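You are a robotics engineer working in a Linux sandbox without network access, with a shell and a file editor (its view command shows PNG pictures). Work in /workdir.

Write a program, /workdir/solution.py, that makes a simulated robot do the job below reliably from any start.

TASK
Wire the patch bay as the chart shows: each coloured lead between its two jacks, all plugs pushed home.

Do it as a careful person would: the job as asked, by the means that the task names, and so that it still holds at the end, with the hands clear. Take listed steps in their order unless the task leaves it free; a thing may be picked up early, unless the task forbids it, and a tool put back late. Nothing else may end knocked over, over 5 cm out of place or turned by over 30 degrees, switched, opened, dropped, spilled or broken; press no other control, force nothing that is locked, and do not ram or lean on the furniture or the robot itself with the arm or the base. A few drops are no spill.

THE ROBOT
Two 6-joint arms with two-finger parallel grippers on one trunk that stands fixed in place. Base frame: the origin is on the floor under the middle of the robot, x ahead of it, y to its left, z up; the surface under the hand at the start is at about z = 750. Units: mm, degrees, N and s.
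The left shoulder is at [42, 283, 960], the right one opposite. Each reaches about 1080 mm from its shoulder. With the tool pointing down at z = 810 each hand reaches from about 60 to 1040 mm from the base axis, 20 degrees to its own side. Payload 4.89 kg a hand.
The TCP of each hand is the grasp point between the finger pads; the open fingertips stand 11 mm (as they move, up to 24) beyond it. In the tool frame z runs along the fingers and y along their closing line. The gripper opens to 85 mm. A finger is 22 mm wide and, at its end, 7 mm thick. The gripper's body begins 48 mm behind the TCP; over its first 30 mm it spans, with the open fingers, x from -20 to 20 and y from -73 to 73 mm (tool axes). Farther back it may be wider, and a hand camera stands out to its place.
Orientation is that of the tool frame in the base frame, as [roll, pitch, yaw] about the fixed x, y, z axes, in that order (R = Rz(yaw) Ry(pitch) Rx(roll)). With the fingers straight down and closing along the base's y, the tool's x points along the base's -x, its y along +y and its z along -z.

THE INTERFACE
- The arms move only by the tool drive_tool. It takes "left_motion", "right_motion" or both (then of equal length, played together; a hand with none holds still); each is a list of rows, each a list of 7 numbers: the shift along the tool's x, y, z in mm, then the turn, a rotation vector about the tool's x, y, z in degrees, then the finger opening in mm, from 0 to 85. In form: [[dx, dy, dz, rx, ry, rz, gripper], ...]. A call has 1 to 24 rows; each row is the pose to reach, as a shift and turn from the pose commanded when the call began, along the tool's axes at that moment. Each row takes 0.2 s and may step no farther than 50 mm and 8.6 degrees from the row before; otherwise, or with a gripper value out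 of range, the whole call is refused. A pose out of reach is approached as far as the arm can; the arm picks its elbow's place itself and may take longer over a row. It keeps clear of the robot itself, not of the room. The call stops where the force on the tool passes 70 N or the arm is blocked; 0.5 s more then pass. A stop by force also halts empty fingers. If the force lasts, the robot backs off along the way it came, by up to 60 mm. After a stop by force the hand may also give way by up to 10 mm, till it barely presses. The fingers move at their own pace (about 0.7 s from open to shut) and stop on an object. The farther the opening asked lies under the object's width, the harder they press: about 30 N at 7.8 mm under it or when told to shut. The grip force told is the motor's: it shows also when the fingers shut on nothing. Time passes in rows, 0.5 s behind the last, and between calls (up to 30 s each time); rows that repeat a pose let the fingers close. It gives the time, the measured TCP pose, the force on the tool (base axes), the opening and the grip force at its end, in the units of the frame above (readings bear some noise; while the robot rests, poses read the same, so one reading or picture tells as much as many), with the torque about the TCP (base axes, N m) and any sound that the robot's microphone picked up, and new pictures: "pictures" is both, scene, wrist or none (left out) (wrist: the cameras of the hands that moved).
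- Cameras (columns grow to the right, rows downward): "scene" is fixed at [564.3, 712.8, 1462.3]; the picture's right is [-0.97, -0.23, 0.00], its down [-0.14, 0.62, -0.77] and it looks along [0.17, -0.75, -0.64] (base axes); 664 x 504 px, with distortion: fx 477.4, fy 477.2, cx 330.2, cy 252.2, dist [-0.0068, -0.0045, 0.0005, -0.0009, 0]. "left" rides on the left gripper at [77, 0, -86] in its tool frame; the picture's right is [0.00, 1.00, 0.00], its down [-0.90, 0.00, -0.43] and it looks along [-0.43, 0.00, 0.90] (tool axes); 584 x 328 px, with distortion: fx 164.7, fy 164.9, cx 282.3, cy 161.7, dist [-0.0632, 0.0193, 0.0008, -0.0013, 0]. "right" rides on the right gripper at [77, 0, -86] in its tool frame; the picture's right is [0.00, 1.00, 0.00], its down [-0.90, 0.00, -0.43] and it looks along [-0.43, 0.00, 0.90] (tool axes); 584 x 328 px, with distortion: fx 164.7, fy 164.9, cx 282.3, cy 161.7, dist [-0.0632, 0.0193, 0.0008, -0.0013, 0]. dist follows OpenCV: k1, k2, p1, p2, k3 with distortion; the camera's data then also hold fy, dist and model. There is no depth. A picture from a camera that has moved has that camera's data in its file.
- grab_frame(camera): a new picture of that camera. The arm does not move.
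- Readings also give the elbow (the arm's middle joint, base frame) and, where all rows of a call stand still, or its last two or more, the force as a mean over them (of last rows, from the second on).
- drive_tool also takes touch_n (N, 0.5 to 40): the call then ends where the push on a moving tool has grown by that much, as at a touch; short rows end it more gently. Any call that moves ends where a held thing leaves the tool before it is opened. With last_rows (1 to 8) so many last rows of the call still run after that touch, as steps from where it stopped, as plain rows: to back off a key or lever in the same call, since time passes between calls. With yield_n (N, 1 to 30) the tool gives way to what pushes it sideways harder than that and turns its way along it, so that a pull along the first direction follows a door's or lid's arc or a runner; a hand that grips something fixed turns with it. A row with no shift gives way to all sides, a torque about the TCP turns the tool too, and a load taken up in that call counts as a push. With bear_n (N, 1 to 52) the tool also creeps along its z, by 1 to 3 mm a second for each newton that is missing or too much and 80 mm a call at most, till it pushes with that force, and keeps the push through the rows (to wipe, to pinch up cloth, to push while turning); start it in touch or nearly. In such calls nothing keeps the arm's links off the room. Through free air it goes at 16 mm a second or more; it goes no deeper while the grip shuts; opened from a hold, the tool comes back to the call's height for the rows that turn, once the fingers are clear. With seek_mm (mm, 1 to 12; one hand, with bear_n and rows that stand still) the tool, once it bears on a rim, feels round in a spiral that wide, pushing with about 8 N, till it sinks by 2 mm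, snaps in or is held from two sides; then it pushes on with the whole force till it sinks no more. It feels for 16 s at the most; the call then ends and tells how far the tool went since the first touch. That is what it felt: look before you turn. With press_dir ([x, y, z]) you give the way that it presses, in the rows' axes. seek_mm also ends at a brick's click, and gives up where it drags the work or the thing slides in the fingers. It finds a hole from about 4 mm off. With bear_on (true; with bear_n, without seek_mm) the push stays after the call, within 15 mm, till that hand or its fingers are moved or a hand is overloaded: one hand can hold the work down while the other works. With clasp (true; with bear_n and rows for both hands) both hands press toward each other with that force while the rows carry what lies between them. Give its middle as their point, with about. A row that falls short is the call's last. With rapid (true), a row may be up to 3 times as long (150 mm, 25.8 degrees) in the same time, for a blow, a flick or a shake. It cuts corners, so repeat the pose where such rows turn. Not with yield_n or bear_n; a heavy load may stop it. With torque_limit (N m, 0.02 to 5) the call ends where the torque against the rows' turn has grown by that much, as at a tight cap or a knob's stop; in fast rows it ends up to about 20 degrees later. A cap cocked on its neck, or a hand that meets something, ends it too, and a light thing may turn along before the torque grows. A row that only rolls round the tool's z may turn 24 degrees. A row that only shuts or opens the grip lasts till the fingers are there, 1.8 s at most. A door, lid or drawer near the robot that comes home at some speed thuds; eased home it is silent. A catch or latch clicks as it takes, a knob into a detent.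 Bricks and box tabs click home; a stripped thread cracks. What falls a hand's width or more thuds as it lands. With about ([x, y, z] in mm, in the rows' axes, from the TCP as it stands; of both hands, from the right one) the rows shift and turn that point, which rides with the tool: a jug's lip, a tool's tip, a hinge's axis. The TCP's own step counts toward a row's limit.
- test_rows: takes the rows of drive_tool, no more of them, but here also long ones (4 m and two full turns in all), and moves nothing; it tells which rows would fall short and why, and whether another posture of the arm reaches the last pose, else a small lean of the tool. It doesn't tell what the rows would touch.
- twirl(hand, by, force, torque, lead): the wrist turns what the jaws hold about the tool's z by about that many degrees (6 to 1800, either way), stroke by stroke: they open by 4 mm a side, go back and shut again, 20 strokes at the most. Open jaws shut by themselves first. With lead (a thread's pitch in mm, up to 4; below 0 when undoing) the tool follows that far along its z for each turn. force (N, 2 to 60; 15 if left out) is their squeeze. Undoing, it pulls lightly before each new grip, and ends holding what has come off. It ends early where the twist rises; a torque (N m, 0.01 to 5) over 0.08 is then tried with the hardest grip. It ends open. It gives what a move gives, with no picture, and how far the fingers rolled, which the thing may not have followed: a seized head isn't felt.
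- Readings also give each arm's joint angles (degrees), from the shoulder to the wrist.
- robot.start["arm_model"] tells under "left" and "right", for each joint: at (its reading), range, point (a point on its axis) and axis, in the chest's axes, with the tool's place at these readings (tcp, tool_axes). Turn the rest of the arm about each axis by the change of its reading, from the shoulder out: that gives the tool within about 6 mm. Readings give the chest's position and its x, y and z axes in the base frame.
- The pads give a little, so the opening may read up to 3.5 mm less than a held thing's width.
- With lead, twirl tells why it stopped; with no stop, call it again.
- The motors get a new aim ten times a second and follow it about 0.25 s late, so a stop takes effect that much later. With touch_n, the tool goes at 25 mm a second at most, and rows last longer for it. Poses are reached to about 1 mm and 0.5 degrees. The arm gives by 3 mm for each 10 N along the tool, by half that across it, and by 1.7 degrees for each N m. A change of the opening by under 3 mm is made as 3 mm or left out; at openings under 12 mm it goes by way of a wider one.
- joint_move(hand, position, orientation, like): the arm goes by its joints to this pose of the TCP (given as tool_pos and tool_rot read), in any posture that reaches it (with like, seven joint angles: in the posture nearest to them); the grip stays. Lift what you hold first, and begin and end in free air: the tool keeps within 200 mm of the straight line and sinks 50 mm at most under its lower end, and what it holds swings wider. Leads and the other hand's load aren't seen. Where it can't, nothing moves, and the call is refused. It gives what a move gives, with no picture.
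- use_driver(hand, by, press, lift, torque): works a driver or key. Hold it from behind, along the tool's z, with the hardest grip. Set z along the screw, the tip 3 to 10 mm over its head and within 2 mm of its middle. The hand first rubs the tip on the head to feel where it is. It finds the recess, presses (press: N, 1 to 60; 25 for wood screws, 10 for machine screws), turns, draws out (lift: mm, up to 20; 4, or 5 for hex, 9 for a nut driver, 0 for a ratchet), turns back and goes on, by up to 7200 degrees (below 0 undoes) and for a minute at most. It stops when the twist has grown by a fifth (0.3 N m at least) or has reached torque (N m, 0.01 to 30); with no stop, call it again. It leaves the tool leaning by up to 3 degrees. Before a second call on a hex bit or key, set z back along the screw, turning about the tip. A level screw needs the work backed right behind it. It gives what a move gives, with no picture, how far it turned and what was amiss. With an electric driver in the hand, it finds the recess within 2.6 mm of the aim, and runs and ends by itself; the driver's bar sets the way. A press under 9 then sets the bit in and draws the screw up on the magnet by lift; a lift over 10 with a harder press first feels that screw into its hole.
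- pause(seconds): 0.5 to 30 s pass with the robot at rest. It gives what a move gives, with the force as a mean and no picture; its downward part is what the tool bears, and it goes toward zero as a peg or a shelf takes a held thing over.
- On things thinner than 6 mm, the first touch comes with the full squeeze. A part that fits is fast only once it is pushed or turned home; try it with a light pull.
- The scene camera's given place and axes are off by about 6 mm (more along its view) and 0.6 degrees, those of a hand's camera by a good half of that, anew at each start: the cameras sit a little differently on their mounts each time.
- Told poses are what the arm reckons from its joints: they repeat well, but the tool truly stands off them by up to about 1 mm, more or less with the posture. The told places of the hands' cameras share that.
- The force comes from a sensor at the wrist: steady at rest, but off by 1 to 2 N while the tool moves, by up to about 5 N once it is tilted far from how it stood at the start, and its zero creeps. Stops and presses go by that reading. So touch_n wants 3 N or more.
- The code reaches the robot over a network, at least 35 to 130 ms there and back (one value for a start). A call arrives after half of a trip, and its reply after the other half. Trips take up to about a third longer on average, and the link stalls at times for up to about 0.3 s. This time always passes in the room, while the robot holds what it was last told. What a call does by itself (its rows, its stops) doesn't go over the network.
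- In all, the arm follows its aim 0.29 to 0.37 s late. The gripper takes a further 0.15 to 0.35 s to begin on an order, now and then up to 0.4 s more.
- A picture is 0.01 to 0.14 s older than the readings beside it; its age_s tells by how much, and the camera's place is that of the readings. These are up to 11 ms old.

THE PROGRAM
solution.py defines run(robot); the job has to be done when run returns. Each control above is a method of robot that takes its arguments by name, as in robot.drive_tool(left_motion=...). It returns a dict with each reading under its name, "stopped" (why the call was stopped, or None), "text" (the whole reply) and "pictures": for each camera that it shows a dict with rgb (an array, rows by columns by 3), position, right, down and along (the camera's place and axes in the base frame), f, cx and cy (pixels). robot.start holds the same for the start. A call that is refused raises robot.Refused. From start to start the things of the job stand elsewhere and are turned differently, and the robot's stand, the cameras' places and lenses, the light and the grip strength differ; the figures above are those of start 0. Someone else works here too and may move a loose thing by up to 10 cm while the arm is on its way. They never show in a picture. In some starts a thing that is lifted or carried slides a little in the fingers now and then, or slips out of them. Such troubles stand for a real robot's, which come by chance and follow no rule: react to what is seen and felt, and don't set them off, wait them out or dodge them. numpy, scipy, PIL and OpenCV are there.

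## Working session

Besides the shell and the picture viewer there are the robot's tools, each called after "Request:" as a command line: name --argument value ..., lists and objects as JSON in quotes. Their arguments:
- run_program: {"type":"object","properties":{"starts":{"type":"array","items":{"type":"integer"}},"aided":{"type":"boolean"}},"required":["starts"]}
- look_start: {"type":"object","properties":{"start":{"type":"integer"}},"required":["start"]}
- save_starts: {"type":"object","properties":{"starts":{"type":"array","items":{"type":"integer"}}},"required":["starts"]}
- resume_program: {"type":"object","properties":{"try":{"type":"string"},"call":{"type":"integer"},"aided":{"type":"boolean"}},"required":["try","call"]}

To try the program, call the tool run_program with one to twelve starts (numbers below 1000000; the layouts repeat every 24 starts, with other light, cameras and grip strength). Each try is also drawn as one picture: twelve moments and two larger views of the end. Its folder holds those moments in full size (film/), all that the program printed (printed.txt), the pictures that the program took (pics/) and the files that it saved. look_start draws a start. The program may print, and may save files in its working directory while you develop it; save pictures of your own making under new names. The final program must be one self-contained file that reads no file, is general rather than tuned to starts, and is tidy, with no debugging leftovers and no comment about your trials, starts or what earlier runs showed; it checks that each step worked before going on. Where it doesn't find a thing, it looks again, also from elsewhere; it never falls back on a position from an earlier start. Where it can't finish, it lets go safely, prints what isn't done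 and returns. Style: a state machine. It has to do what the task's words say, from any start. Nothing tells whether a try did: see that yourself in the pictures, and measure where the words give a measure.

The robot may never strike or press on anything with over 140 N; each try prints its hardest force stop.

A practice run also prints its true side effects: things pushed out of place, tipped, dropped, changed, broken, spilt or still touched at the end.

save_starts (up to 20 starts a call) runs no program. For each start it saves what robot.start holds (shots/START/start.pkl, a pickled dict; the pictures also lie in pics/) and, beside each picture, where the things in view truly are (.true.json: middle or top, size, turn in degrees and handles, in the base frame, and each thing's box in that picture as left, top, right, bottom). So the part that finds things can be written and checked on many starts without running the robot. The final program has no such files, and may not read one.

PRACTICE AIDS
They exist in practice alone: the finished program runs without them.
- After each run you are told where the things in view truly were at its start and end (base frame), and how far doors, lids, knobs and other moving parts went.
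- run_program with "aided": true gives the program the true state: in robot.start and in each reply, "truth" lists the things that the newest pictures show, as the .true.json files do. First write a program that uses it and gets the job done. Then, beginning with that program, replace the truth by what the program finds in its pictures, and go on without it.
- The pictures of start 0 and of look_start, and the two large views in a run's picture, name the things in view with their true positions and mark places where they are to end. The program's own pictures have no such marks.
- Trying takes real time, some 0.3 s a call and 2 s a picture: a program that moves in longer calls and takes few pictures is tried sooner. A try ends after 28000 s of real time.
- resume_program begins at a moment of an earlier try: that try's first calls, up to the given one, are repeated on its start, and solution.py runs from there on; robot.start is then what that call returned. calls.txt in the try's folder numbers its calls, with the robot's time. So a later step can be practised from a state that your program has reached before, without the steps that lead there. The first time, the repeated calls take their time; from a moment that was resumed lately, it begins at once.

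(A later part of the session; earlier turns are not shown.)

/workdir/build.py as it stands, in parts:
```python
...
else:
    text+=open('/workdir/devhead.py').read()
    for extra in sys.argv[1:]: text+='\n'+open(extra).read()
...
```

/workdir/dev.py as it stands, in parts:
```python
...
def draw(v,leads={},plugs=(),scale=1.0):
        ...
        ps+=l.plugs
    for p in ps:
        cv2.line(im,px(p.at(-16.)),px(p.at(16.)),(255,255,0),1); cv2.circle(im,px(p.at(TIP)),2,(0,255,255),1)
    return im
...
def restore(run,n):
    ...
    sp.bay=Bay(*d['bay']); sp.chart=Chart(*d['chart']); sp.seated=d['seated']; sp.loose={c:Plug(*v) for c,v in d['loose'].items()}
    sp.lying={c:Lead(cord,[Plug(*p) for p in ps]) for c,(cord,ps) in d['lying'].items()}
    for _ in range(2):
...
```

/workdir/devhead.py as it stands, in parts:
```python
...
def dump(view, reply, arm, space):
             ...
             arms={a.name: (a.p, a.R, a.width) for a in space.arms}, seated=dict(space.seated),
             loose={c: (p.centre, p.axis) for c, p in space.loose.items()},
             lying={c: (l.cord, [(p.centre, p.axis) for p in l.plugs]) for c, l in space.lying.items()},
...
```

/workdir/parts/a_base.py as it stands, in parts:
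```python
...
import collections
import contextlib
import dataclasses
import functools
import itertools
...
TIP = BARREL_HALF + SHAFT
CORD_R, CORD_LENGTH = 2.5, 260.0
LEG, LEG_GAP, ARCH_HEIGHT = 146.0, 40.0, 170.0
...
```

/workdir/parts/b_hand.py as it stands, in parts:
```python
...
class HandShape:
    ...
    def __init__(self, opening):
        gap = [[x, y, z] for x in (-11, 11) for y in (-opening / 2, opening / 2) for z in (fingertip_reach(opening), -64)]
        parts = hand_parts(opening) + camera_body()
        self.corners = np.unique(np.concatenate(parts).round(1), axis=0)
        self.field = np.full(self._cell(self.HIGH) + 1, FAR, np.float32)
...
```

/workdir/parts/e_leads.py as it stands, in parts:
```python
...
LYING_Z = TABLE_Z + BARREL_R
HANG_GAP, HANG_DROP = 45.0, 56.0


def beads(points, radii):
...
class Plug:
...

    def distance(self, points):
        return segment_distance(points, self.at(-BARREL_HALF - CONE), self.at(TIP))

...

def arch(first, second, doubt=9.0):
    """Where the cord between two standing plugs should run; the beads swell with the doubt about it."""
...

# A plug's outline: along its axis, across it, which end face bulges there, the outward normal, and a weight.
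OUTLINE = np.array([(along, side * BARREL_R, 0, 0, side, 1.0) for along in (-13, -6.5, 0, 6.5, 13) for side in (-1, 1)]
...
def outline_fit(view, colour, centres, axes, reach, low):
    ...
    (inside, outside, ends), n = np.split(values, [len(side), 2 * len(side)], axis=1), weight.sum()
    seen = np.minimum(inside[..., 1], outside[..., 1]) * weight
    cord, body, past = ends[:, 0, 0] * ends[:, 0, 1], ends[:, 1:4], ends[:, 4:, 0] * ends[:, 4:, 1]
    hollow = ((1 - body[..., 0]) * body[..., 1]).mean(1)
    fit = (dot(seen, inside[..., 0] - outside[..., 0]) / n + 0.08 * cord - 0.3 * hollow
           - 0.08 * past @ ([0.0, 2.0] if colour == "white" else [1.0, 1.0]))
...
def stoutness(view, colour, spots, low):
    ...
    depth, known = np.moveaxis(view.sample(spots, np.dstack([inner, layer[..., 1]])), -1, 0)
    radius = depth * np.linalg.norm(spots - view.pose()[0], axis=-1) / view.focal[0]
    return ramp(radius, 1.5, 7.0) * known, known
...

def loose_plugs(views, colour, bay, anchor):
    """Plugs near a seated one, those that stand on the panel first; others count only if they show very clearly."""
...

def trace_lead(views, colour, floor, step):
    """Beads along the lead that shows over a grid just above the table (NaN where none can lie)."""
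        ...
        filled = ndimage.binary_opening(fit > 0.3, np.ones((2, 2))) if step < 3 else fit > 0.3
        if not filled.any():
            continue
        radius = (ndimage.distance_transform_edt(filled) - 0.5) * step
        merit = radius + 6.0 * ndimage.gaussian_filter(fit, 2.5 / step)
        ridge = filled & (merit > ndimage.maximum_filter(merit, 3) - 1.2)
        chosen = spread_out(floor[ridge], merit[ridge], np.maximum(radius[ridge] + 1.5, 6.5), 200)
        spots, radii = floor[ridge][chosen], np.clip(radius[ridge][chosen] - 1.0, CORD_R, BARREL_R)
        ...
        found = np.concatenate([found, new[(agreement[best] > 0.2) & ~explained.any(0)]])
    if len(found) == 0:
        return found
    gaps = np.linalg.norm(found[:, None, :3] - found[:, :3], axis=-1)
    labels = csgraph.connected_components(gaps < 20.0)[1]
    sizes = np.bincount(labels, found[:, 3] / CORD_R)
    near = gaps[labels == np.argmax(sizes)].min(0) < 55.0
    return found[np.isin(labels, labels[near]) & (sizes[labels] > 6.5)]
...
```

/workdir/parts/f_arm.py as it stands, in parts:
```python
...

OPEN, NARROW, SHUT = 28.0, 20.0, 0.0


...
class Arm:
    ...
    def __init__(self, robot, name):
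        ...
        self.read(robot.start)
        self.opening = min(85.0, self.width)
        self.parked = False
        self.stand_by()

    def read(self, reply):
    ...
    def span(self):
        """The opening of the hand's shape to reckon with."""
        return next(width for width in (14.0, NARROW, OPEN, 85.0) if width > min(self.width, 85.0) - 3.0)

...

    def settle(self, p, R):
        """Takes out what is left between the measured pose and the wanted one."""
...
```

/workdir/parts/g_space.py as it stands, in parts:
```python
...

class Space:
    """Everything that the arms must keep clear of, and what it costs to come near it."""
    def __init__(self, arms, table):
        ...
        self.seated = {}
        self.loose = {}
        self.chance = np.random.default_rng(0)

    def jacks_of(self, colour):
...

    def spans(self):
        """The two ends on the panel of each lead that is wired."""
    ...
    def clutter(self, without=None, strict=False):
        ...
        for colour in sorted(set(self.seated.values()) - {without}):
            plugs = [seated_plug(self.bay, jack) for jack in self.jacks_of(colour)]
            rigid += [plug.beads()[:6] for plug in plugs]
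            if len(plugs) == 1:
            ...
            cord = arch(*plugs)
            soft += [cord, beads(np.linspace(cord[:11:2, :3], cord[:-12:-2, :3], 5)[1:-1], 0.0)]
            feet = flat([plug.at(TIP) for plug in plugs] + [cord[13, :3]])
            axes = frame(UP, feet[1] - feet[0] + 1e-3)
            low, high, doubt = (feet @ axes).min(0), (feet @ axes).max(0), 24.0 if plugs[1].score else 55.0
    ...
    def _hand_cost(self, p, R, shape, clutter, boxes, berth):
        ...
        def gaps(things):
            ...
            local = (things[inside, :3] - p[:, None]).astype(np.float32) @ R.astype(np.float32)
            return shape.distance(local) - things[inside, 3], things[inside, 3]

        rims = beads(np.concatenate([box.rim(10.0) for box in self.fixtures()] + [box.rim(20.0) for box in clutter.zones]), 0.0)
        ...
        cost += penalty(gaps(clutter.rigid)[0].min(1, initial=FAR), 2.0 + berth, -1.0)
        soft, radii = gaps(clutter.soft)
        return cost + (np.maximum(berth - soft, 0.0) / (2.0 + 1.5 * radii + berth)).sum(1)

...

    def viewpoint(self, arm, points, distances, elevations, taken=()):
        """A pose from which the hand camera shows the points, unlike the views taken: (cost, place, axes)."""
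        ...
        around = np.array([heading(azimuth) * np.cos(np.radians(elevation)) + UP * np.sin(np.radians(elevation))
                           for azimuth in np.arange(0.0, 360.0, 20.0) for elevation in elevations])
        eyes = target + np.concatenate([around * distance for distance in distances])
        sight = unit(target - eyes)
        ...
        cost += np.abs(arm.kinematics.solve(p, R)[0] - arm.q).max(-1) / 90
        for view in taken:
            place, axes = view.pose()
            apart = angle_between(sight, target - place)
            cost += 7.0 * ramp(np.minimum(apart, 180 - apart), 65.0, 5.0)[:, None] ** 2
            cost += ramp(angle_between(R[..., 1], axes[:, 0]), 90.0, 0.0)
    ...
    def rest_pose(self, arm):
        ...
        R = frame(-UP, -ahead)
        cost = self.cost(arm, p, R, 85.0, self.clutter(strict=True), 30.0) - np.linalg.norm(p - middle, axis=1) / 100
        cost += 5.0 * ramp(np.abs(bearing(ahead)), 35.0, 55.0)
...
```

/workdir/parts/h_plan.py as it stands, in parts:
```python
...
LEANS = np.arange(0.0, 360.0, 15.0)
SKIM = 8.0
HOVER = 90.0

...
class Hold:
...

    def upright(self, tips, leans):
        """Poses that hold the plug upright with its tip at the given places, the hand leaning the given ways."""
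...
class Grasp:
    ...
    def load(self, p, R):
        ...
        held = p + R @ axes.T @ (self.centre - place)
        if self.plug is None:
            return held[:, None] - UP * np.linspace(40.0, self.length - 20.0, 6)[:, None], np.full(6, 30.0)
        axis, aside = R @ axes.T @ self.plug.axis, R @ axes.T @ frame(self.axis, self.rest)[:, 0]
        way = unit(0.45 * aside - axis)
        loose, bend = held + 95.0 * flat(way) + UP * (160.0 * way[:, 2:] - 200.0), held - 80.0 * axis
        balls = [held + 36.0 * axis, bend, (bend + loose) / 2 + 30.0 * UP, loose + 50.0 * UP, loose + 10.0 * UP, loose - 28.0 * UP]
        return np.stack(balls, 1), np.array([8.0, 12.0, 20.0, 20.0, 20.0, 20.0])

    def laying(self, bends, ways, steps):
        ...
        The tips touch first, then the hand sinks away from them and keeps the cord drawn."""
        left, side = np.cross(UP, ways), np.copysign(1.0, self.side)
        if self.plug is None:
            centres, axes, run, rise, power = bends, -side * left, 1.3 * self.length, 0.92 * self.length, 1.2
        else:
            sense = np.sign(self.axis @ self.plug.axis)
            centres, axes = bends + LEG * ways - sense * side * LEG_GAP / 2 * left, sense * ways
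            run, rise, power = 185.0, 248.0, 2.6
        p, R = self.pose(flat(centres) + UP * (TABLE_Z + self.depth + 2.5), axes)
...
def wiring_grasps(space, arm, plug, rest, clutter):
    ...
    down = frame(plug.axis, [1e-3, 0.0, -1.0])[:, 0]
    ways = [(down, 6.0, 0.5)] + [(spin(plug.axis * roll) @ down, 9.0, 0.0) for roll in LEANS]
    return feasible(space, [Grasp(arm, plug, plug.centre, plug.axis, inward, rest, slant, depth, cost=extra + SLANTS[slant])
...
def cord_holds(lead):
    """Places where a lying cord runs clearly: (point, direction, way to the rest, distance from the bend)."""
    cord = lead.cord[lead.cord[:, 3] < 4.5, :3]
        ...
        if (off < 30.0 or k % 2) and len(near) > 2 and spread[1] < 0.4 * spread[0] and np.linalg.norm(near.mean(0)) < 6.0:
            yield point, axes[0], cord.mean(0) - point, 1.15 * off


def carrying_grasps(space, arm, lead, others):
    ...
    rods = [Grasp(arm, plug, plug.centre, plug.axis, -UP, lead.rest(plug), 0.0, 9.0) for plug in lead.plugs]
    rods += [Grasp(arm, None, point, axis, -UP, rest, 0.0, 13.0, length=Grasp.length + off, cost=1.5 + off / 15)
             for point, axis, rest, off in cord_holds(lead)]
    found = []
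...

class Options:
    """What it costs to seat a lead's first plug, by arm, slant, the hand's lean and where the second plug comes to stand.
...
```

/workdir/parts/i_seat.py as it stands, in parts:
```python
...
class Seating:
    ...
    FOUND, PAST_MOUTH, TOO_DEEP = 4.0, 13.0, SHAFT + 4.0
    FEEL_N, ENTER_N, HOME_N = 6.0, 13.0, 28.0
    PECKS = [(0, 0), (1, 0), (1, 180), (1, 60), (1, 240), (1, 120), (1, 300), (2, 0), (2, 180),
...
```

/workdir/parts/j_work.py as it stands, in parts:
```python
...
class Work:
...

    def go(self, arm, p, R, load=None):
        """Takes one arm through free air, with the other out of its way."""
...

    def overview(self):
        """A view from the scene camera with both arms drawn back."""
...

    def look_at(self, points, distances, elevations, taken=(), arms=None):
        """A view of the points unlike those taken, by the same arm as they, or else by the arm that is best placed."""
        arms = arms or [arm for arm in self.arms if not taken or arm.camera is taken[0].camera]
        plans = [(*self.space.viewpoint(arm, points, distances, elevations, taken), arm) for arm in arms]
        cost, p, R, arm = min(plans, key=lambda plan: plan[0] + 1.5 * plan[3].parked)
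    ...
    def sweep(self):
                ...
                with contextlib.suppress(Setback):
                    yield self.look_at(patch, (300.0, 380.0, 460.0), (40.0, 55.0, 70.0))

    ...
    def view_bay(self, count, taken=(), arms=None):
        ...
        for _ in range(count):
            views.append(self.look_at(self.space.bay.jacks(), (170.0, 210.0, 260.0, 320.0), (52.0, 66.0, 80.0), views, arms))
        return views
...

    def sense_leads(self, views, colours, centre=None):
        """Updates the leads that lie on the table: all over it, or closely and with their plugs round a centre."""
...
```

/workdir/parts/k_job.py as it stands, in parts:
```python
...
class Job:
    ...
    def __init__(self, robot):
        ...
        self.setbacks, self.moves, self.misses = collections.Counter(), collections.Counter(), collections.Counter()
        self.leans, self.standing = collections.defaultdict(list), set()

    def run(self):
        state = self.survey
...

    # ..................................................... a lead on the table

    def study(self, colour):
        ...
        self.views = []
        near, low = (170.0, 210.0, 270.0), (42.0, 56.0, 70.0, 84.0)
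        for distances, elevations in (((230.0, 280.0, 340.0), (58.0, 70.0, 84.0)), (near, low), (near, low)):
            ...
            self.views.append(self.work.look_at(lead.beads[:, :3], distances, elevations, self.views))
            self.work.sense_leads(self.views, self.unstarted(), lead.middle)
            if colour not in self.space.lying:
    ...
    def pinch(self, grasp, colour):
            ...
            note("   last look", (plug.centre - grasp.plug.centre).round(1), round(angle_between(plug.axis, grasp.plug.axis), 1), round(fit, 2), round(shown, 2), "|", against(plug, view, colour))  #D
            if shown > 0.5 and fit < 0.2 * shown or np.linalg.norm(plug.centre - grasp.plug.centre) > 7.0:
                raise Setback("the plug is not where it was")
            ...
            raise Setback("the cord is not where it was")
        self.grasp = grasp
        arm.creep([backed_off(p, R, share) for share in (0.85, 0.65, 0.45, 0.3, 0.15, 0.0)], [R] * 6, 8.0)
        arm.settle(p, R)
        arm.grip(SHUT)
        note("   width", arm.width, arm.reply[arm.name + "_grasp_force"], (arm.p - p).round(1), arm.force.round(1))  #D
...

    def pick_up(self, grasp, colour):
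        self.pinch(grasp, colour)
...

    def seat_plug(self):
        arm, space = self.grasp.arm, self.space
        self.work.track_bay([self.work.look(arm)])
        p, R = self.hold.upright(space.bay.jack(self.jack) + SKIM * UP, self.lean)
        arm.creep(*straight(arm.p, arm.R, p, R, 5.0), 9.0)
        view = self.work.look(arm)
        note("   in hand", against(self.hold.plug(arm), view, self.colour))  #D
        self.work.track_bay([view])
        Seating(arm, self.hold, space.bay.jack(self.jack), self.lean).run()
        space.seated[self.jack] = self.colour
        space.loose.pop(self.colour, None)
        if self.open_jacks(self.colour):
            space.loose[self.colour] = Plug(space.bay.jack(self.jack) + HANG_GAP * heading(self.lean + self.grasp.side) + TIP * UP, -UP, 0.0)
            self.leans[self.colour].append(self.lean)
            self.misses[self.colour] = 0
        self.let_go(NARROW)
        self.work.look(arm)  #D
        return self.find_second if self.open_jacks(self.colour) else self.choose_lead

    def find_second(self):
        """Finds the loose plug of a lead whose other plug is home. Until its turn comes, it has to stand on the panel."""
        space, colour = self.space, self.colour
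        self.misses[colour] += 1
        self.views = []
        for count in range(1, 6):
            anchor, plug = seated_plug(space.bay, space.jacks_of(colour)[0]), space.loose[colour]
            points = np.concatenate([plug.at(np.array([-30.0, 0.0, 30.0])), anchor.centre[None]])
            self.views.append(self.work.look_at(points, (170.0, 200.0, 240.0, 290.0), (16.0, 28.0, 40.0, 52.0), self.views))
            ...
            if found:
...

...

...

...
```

```bash
cd /workdir/tmp; cat > e1.py <<'EOF'
from ed import F
with F('a_base.py') as f:
    f.sub("CORD_R, CORD_LENGTH = 2.5, 260.0", "CORD_R, CORD_LENGTH = 2.5, 248.0")
with F('e_leads.py') as f:
    f.between("def arch(first, second, doubt=9.0):", "# A plug's outline", '''def arch(first, second):
    """Evenly spaced points where the cord between two standing plugs should run."""
    t = np.linspace(0, 1, len(ALONG_CORD))[:, None]
    a, b = first.at(-BARREL_HALF - CONE), second.at(-BARREL_HALF - CONE)
    curves = [(1 - t) ** 3 * a + 3 * t * (1 - t) ** 2 * (a - k * first.axis) + 3 * t * t * (1 - t) * (b - k * second.axis)
              + t ** 3 * b for k in range(40, 200, 8)]
    curve = min(curves, key=lambda c: abs(np.linalg.norm(np.diff(c, axis=0), axis=1).sum() - CORD_LENGTH))
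    run = np.r_[0.0, np.cumsum(np.linalg.norm(np.diff(curve, axis=0), axis=1))]
    return np.stack([np.interp(t[:, 0] * run[-1], run, curve[:, k]) for k in range(3)], -1)


class Sag:
    """How a standing cord departs from its arch, and the doubt that is left about it."""
    MODES = np.stack([np.sin(ALONG_CORD) * np.sin(k * ALONG_CORD) / k for k in (1, 2, 3)], -1)

    def __init__(self, bends=np.zeros((3, 3)), doubt=10.0):
        self.bends, self.doubt = bends, doubt

    def beads(self, curve):
        return beads(curve + self.MODES @ self.bends, CORD_R + self.doubt * np.sin(ALONG_CORD) ** 2)

    def refit(self, views, colour, curve):
        """The sag that the views show, or this one if they show too little of the cord."""
        layers, chance, bends = [], np.random.default_rng(0), self.bends
        for view in views:
            own, known = np.moveaxis(view.layer(colour), -1, 0)
            own = own * (known if colour == "white" else view.clear)
            pixels = cv2.distanceTransform((own < 0.35).astype(np.uint8), cv2.DIST_L2, 3)
            scale = np.linalg.norm(curve.mean(0) - view.pose()[0]) / view.focal[0]
            layers.append(np.dstack([np.minimum(pixels * scale, 25.0), np.maximum(known, own)]).astype(np.float32))

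        def misfit(points):
            gap, known = np.moveaxis([view.sample(points, layer) for view, layer in zip(views, layers)], -1, 0)
            return (gap * known + 4.0 * (1 - known)).mean((0, -1)), known.sum(0)

        for size in np.geomspace(25.0, 1.5, 12):
            tries = bends + chance.normal(size=(200, 3, 3)) * size
            curves = curve + self.MODES @ tries
            stretch = np.linalg.norm(np.diff(curves, axis=1), axis=2).sum(1) - CORD_LENGTH
            cost = misfit(curves)[0] + (stretch / 25.0) ** 2 + ((tries - self.bends) ** 2).sum((1, 2)) / 70.0 ** 2
            bends = tries[np.argsort(cost)[:16]].mean(0)
        gap, known = misfit(curve + self.MODES @ bends)
        return Sag(bends, 3.0 + 7.0 * ramp(gap, 2.0, 5.0)) if np.mean(known > 1.5) > 0.7 and gap < 6.0 else self


''')
    f.sub("HANG_GAP, HANG_DROP = 45.0, 56.0\n", "HANG_GAP, HANG_DROP = 45.0, 56.0\nALONG_CORD = np.linspace(0, np.pi, 27)\n")
    f.sub("    seen = np.minimum(inside[..., 1], outside[..., 1]) * weight\n", "    seen = inside[..., 1] * (0.4 + 0.6 * outside[..., 1]) * weight\n")
    f.sub("inside[..., 0] - outside[..., 0]) / n", "inside[..., 0] - outside.prod(-1)) / n")
    f.sub('''def loose_plugs(views''', '''def absence(views, colour, plug, slack):
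    """How clearly the views show that a plug is not within the slack of its place, from 0 to 1."""
    shifts = slack * np.mgrid[-1:1.1:0.25, -1:1.1:0.25, -0.5:0.6:0.5].reshape(3, -1).T
    barrels = plug.at(np.array([-12.0, -4.0, 4.0, 12.0])) + shifts[:, None]
    own, known = np.moveaxis([view.sample(barrels, view.layer(colour)) for view in views], -1, 0)
    return ((1 - own) * known).mean((0, 2)).min()


def loose_plugs(views''')
    f.sub("def trace_lead(views, colour, floor, step):", "def trace_lead(views, colour, table, floor, step):")
    f.sub('''    if len(found) == 0:
        return found
    gaps =''', '''    inner = table.margin(found[:, :3]) > 14.0
    if not inner.any():
        return NO_BEADS
    found = found[cKDTree(found[inner, :3]).query(found[:, :3])[0] < 25.0]
    gaps =''')
    f.sub("    sizes = np.bincount(labels, found[:, 3] / CORD_R)\n", "    sizes = np.bincount(labels, found[:, 3] / CORD_R * (table.margin(found[:, :3]) > 14.0))\n")
    f.sub('''        radius = (ndimage.distance_transform_edt(filled) - 0.5) * step
''', '''        radius = (ndimage.distance_transform_edt(filled) - 0.5) * step
        if radius.max() > 24.0:
            filled &= ndimage.distance_transform_edt(radius <= 24.0) * step > 45.0
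''')
    f.sub('''        chosen = spread_out(floor[ridge]''', '''        if not ridge.any():
            continue
        chosen = spread_out(floor[ridge]''')
    f.sub('''        if not filled.any():
            continue
        radius =''', '''        radius =''')
with F('f_arm.py') as f:
    f.sub("        self.parked = False\n        self.stand_by()\n", "        self.parked, self.tether = False, None\n        self.stand_by()\n")
    f.sub('''    def settle(self, p, R):''', '''    def draw_away(self, places, axes):
        """Goes slowly through the poses. If a cord holds the hand back, it retraces its way till that is slack."""
        places, axes, reached = np.r_[[self.p], places], np.r_[[self.R], axes], 0
        for _ in range(4):
            stopped = self.follow(places[reached:], axes[reached:], touch_n=TUG_N)
            if not stopped:
                return
            gaps = np.linalg.norm(places - self.p, axis=1) + 2 * np.linalg.norm(spin_of(axes @ self.R.T), axis=1)
            pull, reached = self.force, np.argmin(gaps)
            back = slice(max(reached - 4, 0), reached + 1)
            self.move(places[back][::-1], axes[back][::-1])
            note("    tug", stopped[:120], pull.round(1), self.force.round(1), self.p.round(), reached)  #D
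            if np.linalg.norm(pull - self.force) > 0.5 * TUG_N:
                break
            reached = back.start
        raise Setback("a cord holds the hand back")

    def settle(self, p, R):''')
    f.sub("OPEN, NARROW, SHUT = 28.0, 20.0, 0.0\n", "WIDE, OPEN, NARROW, SHUT = 85.0, 28.0, 20.0, 0.0\nTUG_N = 4.0\n")
    f.sub("min(85.0, self.width)", "min(WIDE, self.width)")
    f.sub("(14.0, NARROW, OPEN, 85.0) if width > min(self.width, 85.0) - 3.0", "(14.0, NARROW, OPEN, WIDE) if width > min(self.width, WIDE) - 3.0")
with F('g_space.py') as f:
    f.sub('''class Space:''', '''@dataclasses.dataclass(frozen=True)
class Outlook:
    """Where a camera may stand, and how far apart its views should be; it may keep to one side, and out of line with a twin."""
    distances: tuple
    elevations: tuple
    apart: float = 65.0
    side: np.ndarray = None
    twin: np.ndarray = None


class Space:''')
    f.sub("        self.loose = {}\n", "        self.loose = {}\n        self.sags = {}\n")
    f.sub('''    def spans(self):''', '''    def ends(self, colour):
        """The two plugs of a lead that has one or both of them home."""
        plugs = [seated_plug(self.bay, jack) for jack in self.jacks_of(colour)]
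        return plugs if len(plugs) == 2 else [plugs[0], self.loose[colour]]

    def cord(self, colour):
        return self.sags.get(colour, Sag()).beads(arch(*self.ends(colour)))

    def wired(self, colour, jack):
        """This space as it would be with a lead's loose plug home."""
        space = copy.copy(self)
        space.seated, space.sags = {**self.seated, jack: colour}, {**self.sags, colour: Sag()}
        return space

    def spans(self):''')
    f.between("            plugs = [seated_plug(self.bay, jack) for jack in self.jacks_of(colour)]\n            rigid +=", "            soft += [cord, beads(", '''            plugs, cord = self.ends(colour), self.cord(colour)
            rigid += [own[own[:, 2] > PANEL_Z] if k < len(self.jacks_of(colour)) else own
                      for k, own in enumerate(plug.beads() for plug in plugs)]
''')
    f.sub("            feet = flat([plug.at(TIP) for plug in plugs] + [cord[13, :3]])\n", "            feet = flat([plug.at(TIP) for plug in plugs] + list(cord[5::4, :3]))\n")
    f.sub("            return shape.distance(local) - things[inside, 3], things[inside, 3]\n", "            return shape.distance(local) - things[inside, 3], things[inside, 3], local\n")
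    f.sub('''        soft, radii = gaps(clutter.soft)
        return cost +''', '''        soft, radii, local = gaps(clutter.soft)
        cost += 8.0 * np.sum(shape.between_fingers(local) & (radii > 0), axis=1)
        return cost +''')
    f.sub("    def viewpoint(self, arm, points, distances, elevations, taken=()):", "    def viewpoint(self, arm, points, outlook, taken=()):")
    f.sub("for azimuth in np.arange(0.0, 360.0, 20.0) for elevation in elevations])", "for azimuth in np.arange(0.0, 360.0, 20.0) for elevation in outlook.elevations])")
    f.sub("for distance in distances])", "for distance in outlook.distances])")
    f.sub("ramp(np.minimum(apart, 180 - apart), 65.0, 5.0)", "ramp(np.minimum(apart, 180 - apart), outlook.apart, 5.0)")
    f.sub('''        for view in taken:
            place, axes = view.pose()
            apart''', '''        if outlook.side is not None:
            cost += 6.0 * ramp(angle_between(-flat(sight), outlook.side), 45.0, 100.0)[:, None]
        if outlook.twin is not None:
            cost += 3.0 * ramp(np.linalg.norm(np.cross(sight, outlook.twin - target), axis=1), 36.0, 18.0)[:, None]
        for view in taken:
            place, axes = view.pose()
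            apart''')
    f.sub("self.cost(arm, p, R, 85.0,", "self.cost(arm, p, R, WIDE,")
with F('a_base.py') as f:
    f.sub("import contextlib\n", "import contextlib\nimport copy\n")
with F('b_hand.py') as f:
    f.sub("        parts = hand_parts(opening) + camera_body()\n", "        self.gap = Box([0.0, 0.0, -22.0], np.eye(3), [14.0, opening / 2 + 3.0, 44.0])\n        parts = hand_parts(opening) + camera_body()\n")
    f.sub('''    def distance(self, points):
        cell''', '''    def between_fingers(self, points):
        return np.all(np.abs(points - self.gap.centre) < self.gap.half, axis=-1)

    def distance(self, points):
        cell''')
with F('h_plan.py') as f:
    f.sub("(spin(plug.axis * roll) @ down, 9.0, 0.0) for roll in LEANS]", "(spin(plug.axis * roll) @ down, FULL_DEPTH, 0.0) for roll in LEANS]")
    f.sub("SKIM = 8.0\n", "FULL_DEPTH = 12.0\nSKIM = 8.0\n")
    f.sub('''        left, side = np.cross(UP, ways), np.copysign(1.0, self.side)
        if self.plug is None:
            centres, axes, run, rise, power = bends, -side * left, 1.3 * self.length, 0.92 * self.length, 1.2
        else:
            sense = np.sign(self.axis @ self.plug.axis)
            centres, axes = bends + LEG * ways - sense * side * LEG_GAP / 2 * left, sense * ways
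''', '''        if self.plug is None:
            centres = bends + (self.length - Grasp.length) * ways
            axes = heading(bearing(ways) + bearing(self.axis) - bearing(self.rest))
            run, rise, power = 1.3 * self.length, 0.92 * self.length, 1.2
        else:
            sense, side = np.sign(self.axis @ self.plug.axis), np.copysign(1.0, self.side)
            centres, axes = bends + LEG * ways - sense * side * LEG_GAP / 2 * np.cross(UP, ways), sense * ways
''')
    f.sub('''"""Places where a lying cord runs clearly: (point, direction, way to the rest, distance from the bend)."""''',
          '''"""Places where a lying cord runs clearly: (point, direction, way of the tips, distance from the bend, curvature)."""''')
    f.sub("            yield point, axes[0], cord.mean(0) - point, 1.15 * off\n", "            yield point, axes[0], stout - bend, 1.15 * off, spread[1] / spread[0]\n")
    f.sub('''length=Grasp.length + off, cost=1.5 + off / 15)
             for point, axis, rest, off in cord_holds(lead)]''', '''length=Grasp.length + off, cost=1.5 + off / 30 + 10.0 * curvature)
             for point, axis, rest, off, curvature in cord_holds(lead)]''')
    f.sub('''class Options:''', '''def plan_second(space, colour, jack):
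    """The best way to take a lead's loose plug and skim it to a jack: (cost, grasp, tip's places, leans)."""
    (first, plug), anchor, others = space.ends(colour), space.jacks_of(colour)[0], space.clutter(colour)
    clutter = others.plus([first.beads()[:6]], [beside(space.cord(colour), plug.centre, plug.axis, TIP, 50.0)])
    transfers = functools.cache(lambda arm, slant: Transfer(space, arm, Hold(slant, FULL_DEPTH), anchor, jack, others))
    best = (BLOCKED, None, None, None)
    for arm in space.arms:
        for grasp in wiring_grasps(space, arm, plug, first.centre - plug.centre, clutter):
            transfer = transfers(arm, grasp.slant)
            state = transfer.cell(plug.centre + lift_for(plug)), nearest_lean(lean_of(grasp.pose()[1], plug.axis))
            cost = grasp.cost + transfer.to_go[state] + 2.0 * arm.parked
            if cost < best[0]:
                best = (cost, grasp, *transfer.path(*state))
    return best


class Options:''')
with F('i_seat.py') as f:
    f.sub("6.0, 13.0, 28.0", "6.0, 13.0, 38.0")
with F('j_work.py') as f:
    f.between("    def go(self, arm, p, R, load=None):", "    def overview(self):", '''    def travel(self, arm, p, R, load=None):
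        """A hand that has been among the cords feels its way until it is out of their reach."""
        places, axes = Route(self.space, arm, p, R, load).poses(0.55 if load or arm.tether is not None else 1.0)
        if arm.tether is not None:
            near = np.sum(np.maximum.accumulate(np.linalg.norm(places - arm.tether, axis=1)) < CORD_LENGTH + 70.0)
            arm.draw_away(places[:near], axes[:near])
            places, axes, arm.tether = places[near:], axes[near:], None
        arm.move(places, axes)

    def go(self, arm, p, R, load=None):
        """Takes one arm through free air, with the other out of its way."""
        for other in self.arms:
            if other is not arm:
                self.park(other)
        self.travel(arm, p, R, load)

    def park(self, arm):
        if not arm.parked:
            self.travel(arm, *self.space.rest_pose(arm))
            arm.grip(OPEN)
            arm.stand_by()
            arm.parked = True

''')
    f.sub("def look_at(self, points, distances, elevations, taken=(), arms=None):", "def look_at(self, points, outlook, taken=(), arms=None):")
    f.sub("viewpoint(arm, points, distances, elevations, taken)", "viewpoint(arm, points, outlook, taken)")
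    f.sub("self.look_at(patch, (300.0, 380.0, 460.0), (40.0, 55.0, 70.0))", "self.look_at(patch, Outlook((300.0, 380.0, 460.0), (40.0, 55.0, 70.0)))")
    f.sub("(170.0, 210.0, 260.0, 320.0), (52.0, 66.0, 80.0), views, arms))", "Outlook((170.0, 210.0, 260.0, 320.0), (52.0, 66.0, 80.0)), views, arms))")
    f.sub("trace_lead(views, colour, floor, step)", "trace_lead(views, colour, table, floor, step)")
    f.sub('''    def sense_leads(self''', '''    def sense_standing(self, views, sure):
        """Follows the leads on the bay. A loose plug that no longer shows at its place is doubted, unless it is sure."""
        space, close = self.space, len(views) > 2
        for colour, plug in space.loose.items():
            if plug.score and colour not in sure:
                seen = refine_plug(views, colour, plug) if close else plug
                if close and seen.score > 0.5 and angle_between(seen.axis, plug.axis) < 25.0:
                    plug = seen
                missing = absence(views, colour, plug, 3.0 if close else 8.0)
                if close or missing > 0.15: note("   standing", colour, round(seen.score, 2), (seen.centre - space.loose[colour].centre).round(1), "absence", round(missing, 2), against(plug, views[-1], colour))  #D
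                space.loose[colour] = Plug(plug.centre, plug.axis, plug.score * (missing < 0.2))
        for colour in set(space.seated.values()) if close else ():
            space.sags[colour] = space.sags.get(colour, Sag()).refit(views, colour, arch(*space.ends(colour)))

    def sense_leads(self''')
with F('k_job.py') as f:
    f.sub("        self.leans, self.standing = collections.defaultdict(list), set()\n", "        self.leans, self.standing = collections.defaultdict(list), set()\n        self.searched, self.urgent, self.inspections = set(), [], 0\n")
    f.between("    def choose_lead(self):", "    # ..................................................... a lead on the table", '''    def turn(self, colour):
        """The back row is filled first, from left to right; then the loose plugs are taken from right to left."""
        column = min(self.wiring[colour])[1]
        order = (1, -column) if colour in self.standing else (0, column)
        return self.setbacks[colour] // self.SETBACKS_A_ROUND, colour not in self.urgent[-1:], order

    def doubted(self):
        return [colour for colour, plug in self.space.loose.items() if not plug.score and colour not in self.searched]

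    def choose_lead(self):
        space = self.space
        view = self.work.overview()
        moved = self.work.find_fixtures(view)
        self.work.sense_leads([view], self.unstarted())
        if moved:
            self.work.locate_bay()
            self.searched.clear()
        self.work.sense_standing([view], self.searched)
        waiting = [colour for colour in self.wiring if self.open_jacks(colour) and self.turn(colour)[0] < self.ROUNDS]
        if not waiting:
            return self.inspect
        if self.doubted():
            self.colour = self.doubted()[-1]
            return self.check_second
        self.colour = colour = min(waiting, key=self.turn)
        self.options = Options(space, colour, min(self.wiring[colour]), self.leans[colour])
        if not space.jacks_of(colour):
            return self.find_lead
        if self.misses[colour] >= 3:
            return self.unplug
        return self.take_second if colour in self.standing else self.accept_second

''')
    f.between("        near, low = (170.0, 210.0, 270.0)", "            self.work.sense_leads(self.views", '''        near = Outlook((170.0, 210.0, 270.0), (42.0, 56.0, 70.0, 84.0))
        for outlook in (Outlook((230.0, 280.0, 340.0), (58.0, 70.0, 84.0)), near, near):
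            lead = self.space.lying[colour]
            self.views.append(self.work.look_at(lead.beads[:, :3], outlook, self.views))
''')
    f.sub("            if shown > 0.5 and fit < 0.2 * shown or", "            if self.views and shown > 0.5 and fit < 0.2 * shown or")
    f.sub("        self.grasp = grasp\n        arm.creep(", "        self.grasp = grasp\n        if self.space.jacks_of(colour):\n            self.enter_cords(arm)\n        arm.creep(")
    f.sub('''    def pick_up(self, grasp, colour):''', '''    def enter_cords(self, arm):
        """From here on the hand may catch a cord or topple a loose plug."""
        arm.tether = arm.p
        self.searched.clear()

    def pick_up(self, grasp, colour):''')
    f.between("    def seat_plug(self):", "    def unplug(self):", '''    def seat_plug(self):
        arm, space, colour = self.grasp.arm, self.space, self.colour
        view = self.work.look(arm)
        self.work.track_bay([view])
        self.hold.correct(arm, view, colour)
        self.enter_cords(arm)
        arm.creep(*straight(arm.p, arm.R, *self.hold.upright(space.bay.jack(self.jack) + SKIM * UP, self.lean), 5.0), 9.0)
        view = self.work.look(arm)
        note("   in hand", against(self.hold.plug(arm), view, colour))  #D
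        self.work.track_bay([view])
        self.enter_cords(arm)
        Seating(arm, self.hold, space.bay.jack(self.jack), self.lean).run()
        self.note_seated(self.jack, colour)
        if self.open_jacks(colour):
            space.loose[colour] = Plug(space.bay.jack(self.jack) + HANG_GAP * heading(self.lean + self.grasp.side) + TIP * UP, -UP, 0.0)
            self.leans[colour].append(self.lean)
        self.let_go(NARROW)
        self.work.look(arm)  #D
        return self.choose_lead

    def note_seated(self, jack, colour):
        self.space.seated[jack], self.space.sags[colour] = colour, Sag()
        self.space.loose.pop(colour, None)
        self.misses[colour] = 0
        self.urgent = [other for other in self.urgent if other != colour]

    def locate_second(self):
        """Finds the loose plug of a lead whose other plug is home, and sees what has become of its neighbours."""
        space, colour = self.space, self.colour
        self.searched.add(colour)
        self.views = []
        while len(self.views) < 6:
            anchor, plug = space.ends(colour)
            ahead = (plug.centre - anchor.centre) @ space.bay.axes[:, 1] < 10.0 and len(self.views) < 4
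            outlook = Outlook((170.0, 200.0, 240.0, 290.0) if plug.score else (250.0, 290.0, 340.0), (30.0, 42.0, 54.0, 66.0),
                              50.0, -space.bay.axes[:, 1] if ahead else None, anchor.centre)
            self.views.append(self.work.look_at(plug.at(np.array([-35.0, 0.0, 35.0])), outlook, self.views))
            self.work.track_bay(self.views)
            found = loose_plugs(self.views, colour, space.bay, anchor) if len(self.views) > 1 else []
            if found:
                note("     ", against(found[0], self.views[-1], colour))  #D
                steady = np.linalg.norm(found[0].centre - plug.centre) < 3.0 and angle_between(found[0].axis, plug.axis) < 10.0
                space.loose[colour] = found[0]
                if steady and len(self.views) > 2 and found[0].score > 0.5:
                    self.work.sense_standing(self.views, self.searched)
                    show(self.views, space)  #D
                    return
        show(self.views, space)  #D
        self.misses[colour] += 1
        raise Setback("the loose plug was not found")

    def check_second(self):
        """Looks for a loose plug that has just been set down, or that no longer shows where it stood."""
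        self.locate_second()
        if out_of_the_way(self.space, self.colour):
            self.standing.add(self.colour)
        return self.choose_lead

    def accept_second(self):
        """A loose plug may wait for its turn if it is out of the way; if not, the lead is set down afresh."""
        if not self.space.loose[self.colour].score:
            self.locate_second()
        if not out_of_the_way(self.space, self.colour) and len(self.leans[self.colour]) < 3:
            return self.unplug
        self.standing.add(self.colour)
        return self.choose_lead

    def take_second(self):
        """Takes the loose plug and skims it to its jack, unless a neighbour had better go first."""
        space, colour = self.space, self.colour
        self.locate_second()
        if self.doubted():
            return self.choose_lead
        self.jack = self.open_jacks(colour)[0]
        cost, grasp, tips, leans = plan_second(space, colour, self.jack)
        note("  second plan", round(cost, 1), *(grasp and (grasp.arm.name, grasp.slant, round(grasp.cost, 1), grasp.opening, "leans", wrap(leans - space.bay.yaw).round().astype(int).tolist(), ((tips - space.bay.jack(space.jacks_of(colour)[0])) @ space.bay.axes)[:, :2].round().astype(int).tolist()) or ()))  #D
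        for other in space.loose if cost > 14.0 else ():
            near = np.linalg.norm(space.ends(other)[0].centre - space.ends(colour)[0].centre) < 3.5 * PITCH
            if near and other != colour and other not in self.urgent and other in self.standing:
                later = plan_second(space.wired(other, self.open_jacks(other)[0]), colour, self.jack)[0]
                note("  after", other, round(later, 1))  #D
                if later < cost - 8.0 and plan_second(space, other, self.open_jacks(other)[0])[0] < cost - 4.0:
                    self.urgent = [*(lead for lead in self.urgent if lead != colour), colour, other]
                    return self.choose_lead
        if cost > 70.0:
            self.misses[colour] += 1
            raise Setback("the loose plug cannot be brought to its jack")
        self.pinch(grasp, colour)
        arm, self.lean, space.sags[colour] = grasp.arm, leans[-1], Sag()
        space.loose[colour] = Plug(self.grasp.centre, self.grasp.axis, 0.0)
        arm.line(arm.p + lift_for(self.grasp.plug), step=5.0)
        places, axes = self.hold.upright(tips, leans)
        poses = [straight(*a, *b, 8.0, 5.0) for a, b in itertools.pairwise([(arm.p, arm.R), *zip(places, axes)])]
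        arm.creep(*map(np.concatenate, zip(*poses)), 10.0)
        return self.seat_plug

''')
    f.sub('''        plug, clutter = seated_plug(space.bay, jack), space.clutter(colour)
        rest =''', '''        plug, clutter = seated_plug(space.bay, jack), space.clutter(colour)
        self.misses[colour] = 0
        self.leans[colour].append(lean)
        rest =''')
    f.sub('''        if self.carried and self.grasp.arm.width > 1.2:
            self.put_back()
        if self.grasp is not None:
            self.let_go(OPEN)
''', '''        if self.carried and self.grasp.arm.width > 1.2:
            self.put_back()
        for arm in self.arms:
            if self.grasp is None and arm.tether is not None:
                self.shake_off(arm)
        if self.grasp is not None:
            if self.colour in self.space.loose and self.grasp.arm.width > 10.0 and self.hold:
                held = self.hold.plug(self.grasp.arm)
                self.space.loose[self.colour] = Plug(held.centre, held.axis, 0.0)
            self.let_go(OPEN)
''')
    f.sub('''    def recover(self):''', '''    def shake_off(self, arm):
        """Frees the fingers of a cord: they open wide, and from the second time on they also turn, one way and the other."""
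        note("   shake off", arm.opening)  #D
        if arm.opening == WIDE:
            arm.line(arm.p, arm.R @ spin(UP * 50.0 * (-1) ** sum(self.setbacks.values())))
        arm.grip(WIDE)

    def recover(self):''')
    f.sub('''    def inspect(self):
        return self.finish
''', '''    def inspect(self):
        """Sees that each plug still stands in its jack; one that has come out is taken up again."""
        space = self.space
        self.inspections += 1
        if self.inspections > 2 or not space.seated:
            return self.finish
        views = self.work.view_bay(3)
        self.work.track_bay(views)
        for jack, colour in list(space.seated.items()):
            plug = seated_plug(space.bay, jack)
            rises = np.arange(-3.0, 28.0, 1.5)
            scores = plug_scores(views, colour, plug.at(-rises), np.tile(plug.axis, (len(rises), 1)))
            risen = rises[np.argmax(scores)] > 4.0 and scores.max() > max(0.5, scores[rises < 3.0].max() + 0.1)
            emptied = sum(seen == jack for view in views for _, seen, _ in sight_jacks(view, space.bay, 3.0)) > 0 and absence(views, colour, plug, 3.0) > 0.4
            note("   inspect", jack, colour, rises[np.argmax(scores)], scores.max().round(2), absence(views, colour, plug, 3.0).round(2), risen, emptied)  #D
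            if risen or emptied:
                del space.seated[jack]
                space.loose.pop(colour, None)
                if space.jacks_of(colour):
                    space.loose[colour] = Plug(plug.at(-rises[np.argmax(scores)]), plug.axis, 0.0)
                self.searched.clear()
        return self.choose_lead if any(self.open_jacks(colour) for colour in self.wiring) else self.finish
''')
with F('h_plan.py') as f:
    f.sub('''    def upright(self, tips, leans):''', '''    def correct(self, arm, view, colour):
        """Takes from a view how far the plug has slid along its axis."""
        plug, slides = self.plug(arm), np.arange(-14.0, 14.1, 1.0)
        scores = plug_scores([view], colour, plug.at(slides), np.tile(plug.axis, (len(slides), 1)))
        best = np.argmax(scores - 0.006 * np.abs(slides))
        note("   slide", slides[best], scores[best].round(2), scores[14].round(2), against(plug, view, colour))  #D
        if scores[best] > 0.45 and abs(slides[best]) > 2.5:
            self.centre = self.centre + slides[best] * self.axis

    def upright(self, tips, leans):''')
    f.sub('''def plan_second(''', '''def out_of_the_way(space, colour):
    """Whether a lead's loose plug stands on the panel, or lies toward the front, clear of the back row."""
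    anchor, plug = space.ends(colour)
    ahead = (plug.at(np.array([-BARREL_HALF, TIP])) - anchor.centre) @ space.bay.axes[:, 1]
    return stands(plug, space.bay) or ahead.max() < -20.0


def plan_second(''')
EOF
python3 e1.py && cd .. && python3 build.py tmp/x_abort.py && python3 - <<'EOF'
import re
s=open('/workdir/devhead.py').read()
s=s.replace("""        for p in ps:
            cv2.line(im""","""        for c in set(space.seated.values()):
            for b in space.cord(c): cv2.circle(im, px(b[:3]), 1, (255, 0, 255), -1)
        for p in ps:
            cv2.line(im""").replace("loose={c: (p.centre, p.axis) for","sags={c: (s.bends, s.doubt) for c, s in space.sags.items()}, loose={c: (p.centre, p.axis, p.score) for")
open('/workdir/devhead.py','w').write(s)
s=open('/workdir/dev.py').read()
s=s.replace("    sp.lying={c:Lead","    sp.sags={c:Sag(*v) for c,v in d.get('sags',{}).items()}\n    sp.lying={c:Lead")
open('/workdir/dev.py','w').write(s)
EOF
cat > tmp/b3.py <<'EOF'
from dev import *
import os,re
exec('def _truth'+open('/workdir/devhead.py').read().split('def _truth')[1].split('def dump')[0])
# slide estimate on the in-hand views of run 015
for s in (0,5,9,14,6,10,11):
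    run=f'015_start{s}'; L=open(f'/workdir/runs/{run}/log.txt').read().splitlines(); out=[]
    for i,l in enumerate(L):
        m=re.match(r'\[.* p(\d+)\] STATE seat_plug (\w+)',l)
        if not m: continue
        n=int(m[1])+1; c=m[2]
        pl=[x for x in L[:i] if 'second plan ' in x or ' direct ' in x or 'STATE unplug' in x][-1]
        if 'unplug' in pl: continue
        slant,depth=(float(pl.split('second plan ')[1].split()[2]),9.) if 'second' in pl else (float(pl.split("', ")[1].split(',')[0]),6.)
        sp=restore(run,n); v=rview(run,n,sp); arm=[a for a in sp.arms if a.name==v.d['cam']][0]
        h=Hold(slant,depth); plug=h.plug(arm); slides=np.arange(-14,14.1,1.)
        sc=plug_scores([v],c,plug.at(slides),np.tile(plug.axis,(len(slides),1))); b=np.argmax(sc-0.006*abs(slides))
        t=against(plug,v,c); out.append(f"{c[:2]} {slides[b]:.0f}({sc[b]:.2f}/{sc[14]:.2f})|{-float(t.split()[2]) if t!='-' else 99:.0f}")
    print(s,'  '.join(out))
EOF
./py tmp/b3.py
```

```text
2562 lines
0 re -1(0.42/0.36)|0  bl -1(0.36/0.28)|-1  ye -3(0.50/0.19)|-2  gr 0(-0.02/-0.02)|1  wh -8(0.18/0.00)|1
5 re -2(0.16/0.01)|-2  bl 1(0.11/0.06)|-0  ye 0(0.16/0.16)|0  gr 1(-0.12/-0.15)|1  wh 3(-0.08/-0.16)|-1  pu -1(0.20/0.01)|99  or 0(0.00/0.00)|99  or -1(0.03/0.01)|99  pu 0(0.00/0.00)|99  wh 12(0.07/-0.05)|1
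9 re 1(-0.00/-0.01)|0  bl 4(-0.06/-0.12)|-1  ye -3(0.31/0.15)|-3  gr 5(-0.08/-0.22)|1  wh 7(0.20/-0.05)|2  pu 0(0.26/0.26)|99  or 0(0.00/0.00)|99  or 0(-0.00/-0.00)|99  pu 0(0.00/0.00)|99  wh -13(0.07/-0.07)|1  gr 0(0.00/0.00)|-3  ye 2(0.04/-0.01)|-1  bl 1(-0.08/-0.16)|-1  bl -13(0.14/-0.03)|-1  re -2(0.18/0.12)|-0
14 re 0(0.01/0.01)|-1  bl 4(-0.02/-0.08)|-1  ye 0(0.05/0.05)|-1  gr 4(-0.16/-0.19)|-1  wh 2(-0.14/-0.26)|-2  pu 5(-0.00/-0.11)|99  or 0(0.00/0.00)|99  or 1(0.30/0.23)|99  or 0(-0.00/-0.00)|99  pu 0(0.00/0.00)|99  wh -1(-0.02/-0.05)|3
6 re -1(0.01/-0.00)|-2  bl -1(-0.00/-0.04)|-1  ye -2(0.00/-0.05)|-2  gr 1(-0.14/-0.18)|-0  wh 3(-0.12/-0.24)|0  pu -4(0.18/0.00)|99  or 0(0.00/0.00)|99  or -1(0.03/0.01)|99  pu 0(0.00/0.00)|99  pu 0(0.00/0.00)|99  wh 10(0.10/-0.24)|-2  gr 0(0.00/0.00)|-1  ye -2(-0.00/-0.02)|-3  bl -5(-0.16/-0.31)|-2  re -1(0.25/0.24)|-0
10 re -3(0.13/0.07)|1  bl -1(0.19/0.09)|-1  ye -2(0.41/0.17)|-1  gr 1(-0.06/-0.12)|1  wh -1(-0.02/-0.06)|-0  pu -1(-0.01/-0.03)|99  or 0(0.00/0.00)|99  or 0(-0.00/-0.00)|99  pu 0(0.00/0.00)|99  wh 0(-0.05/-0.05)|-1  gr 2(0.05/0.00)|1  ye 1(0.03/-0.02)|-2  bl 2(-0.08/-0.13)|-2  re 0(0.04/0.04)|-1  re 2(0.08/0.07)|-2
11 re 1(0.00/-0.05)|0  bl -2(0.09/0.04)|-0  ye -2(0.22/0.02)|-2  gr 1(-0.14/-0.15)|0  wh 0(-0.08/-0.08)|-2  pu -5(0.18/0.00)|99  or 0(0.00/0.00)|99  or 0(0.27/0.27)|99  pu 0(0.00/0.00)|99  wh 0(-0.02/-0.02)|-0  gr 0(0.00/0.00)|-0
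```

```bash
cd /workdir; cat > tmp/b4.py <<'EOF'
from dev import *
ims=[]
for run,n,c,depth in (('015_start11',170,'green',9),('015_start11',171,'green',9),('015_start9',20,'red',6),('015_start5',0,'blue',6)):
    L=open(f'/workdir/runs/{run}/log.txt').read().splitlines()
    if depth==6: n=[int(l.split(' p')[1].split(']')[0]) for l in L if f'STATE seat_plug {c}' in l][0]+1
    sp=restore(run,n); v=rview(run,n,sp); arm=[a for a in sp.arms if a.name==v.d['cam']][0]
    p=Hold(35.,depth).plug(arm); im=draw(v,plugs=[p],scale=2.5)[300:700,530:930]
    l=v.layer(c); m=cv2.resize((np.dstack([l[...,0],l[...,1]*.5,0*l[...,0]])*255).astype(np.uint8),None,fx=2.5,fy=2.5)[300:700,530:930]
    ims+=[im,m]
cv2.imwrite('/workdir/tmp/v.png',mont(ims,4))
EOF
./py tmp/b4.py
```

```text
(no output)
```

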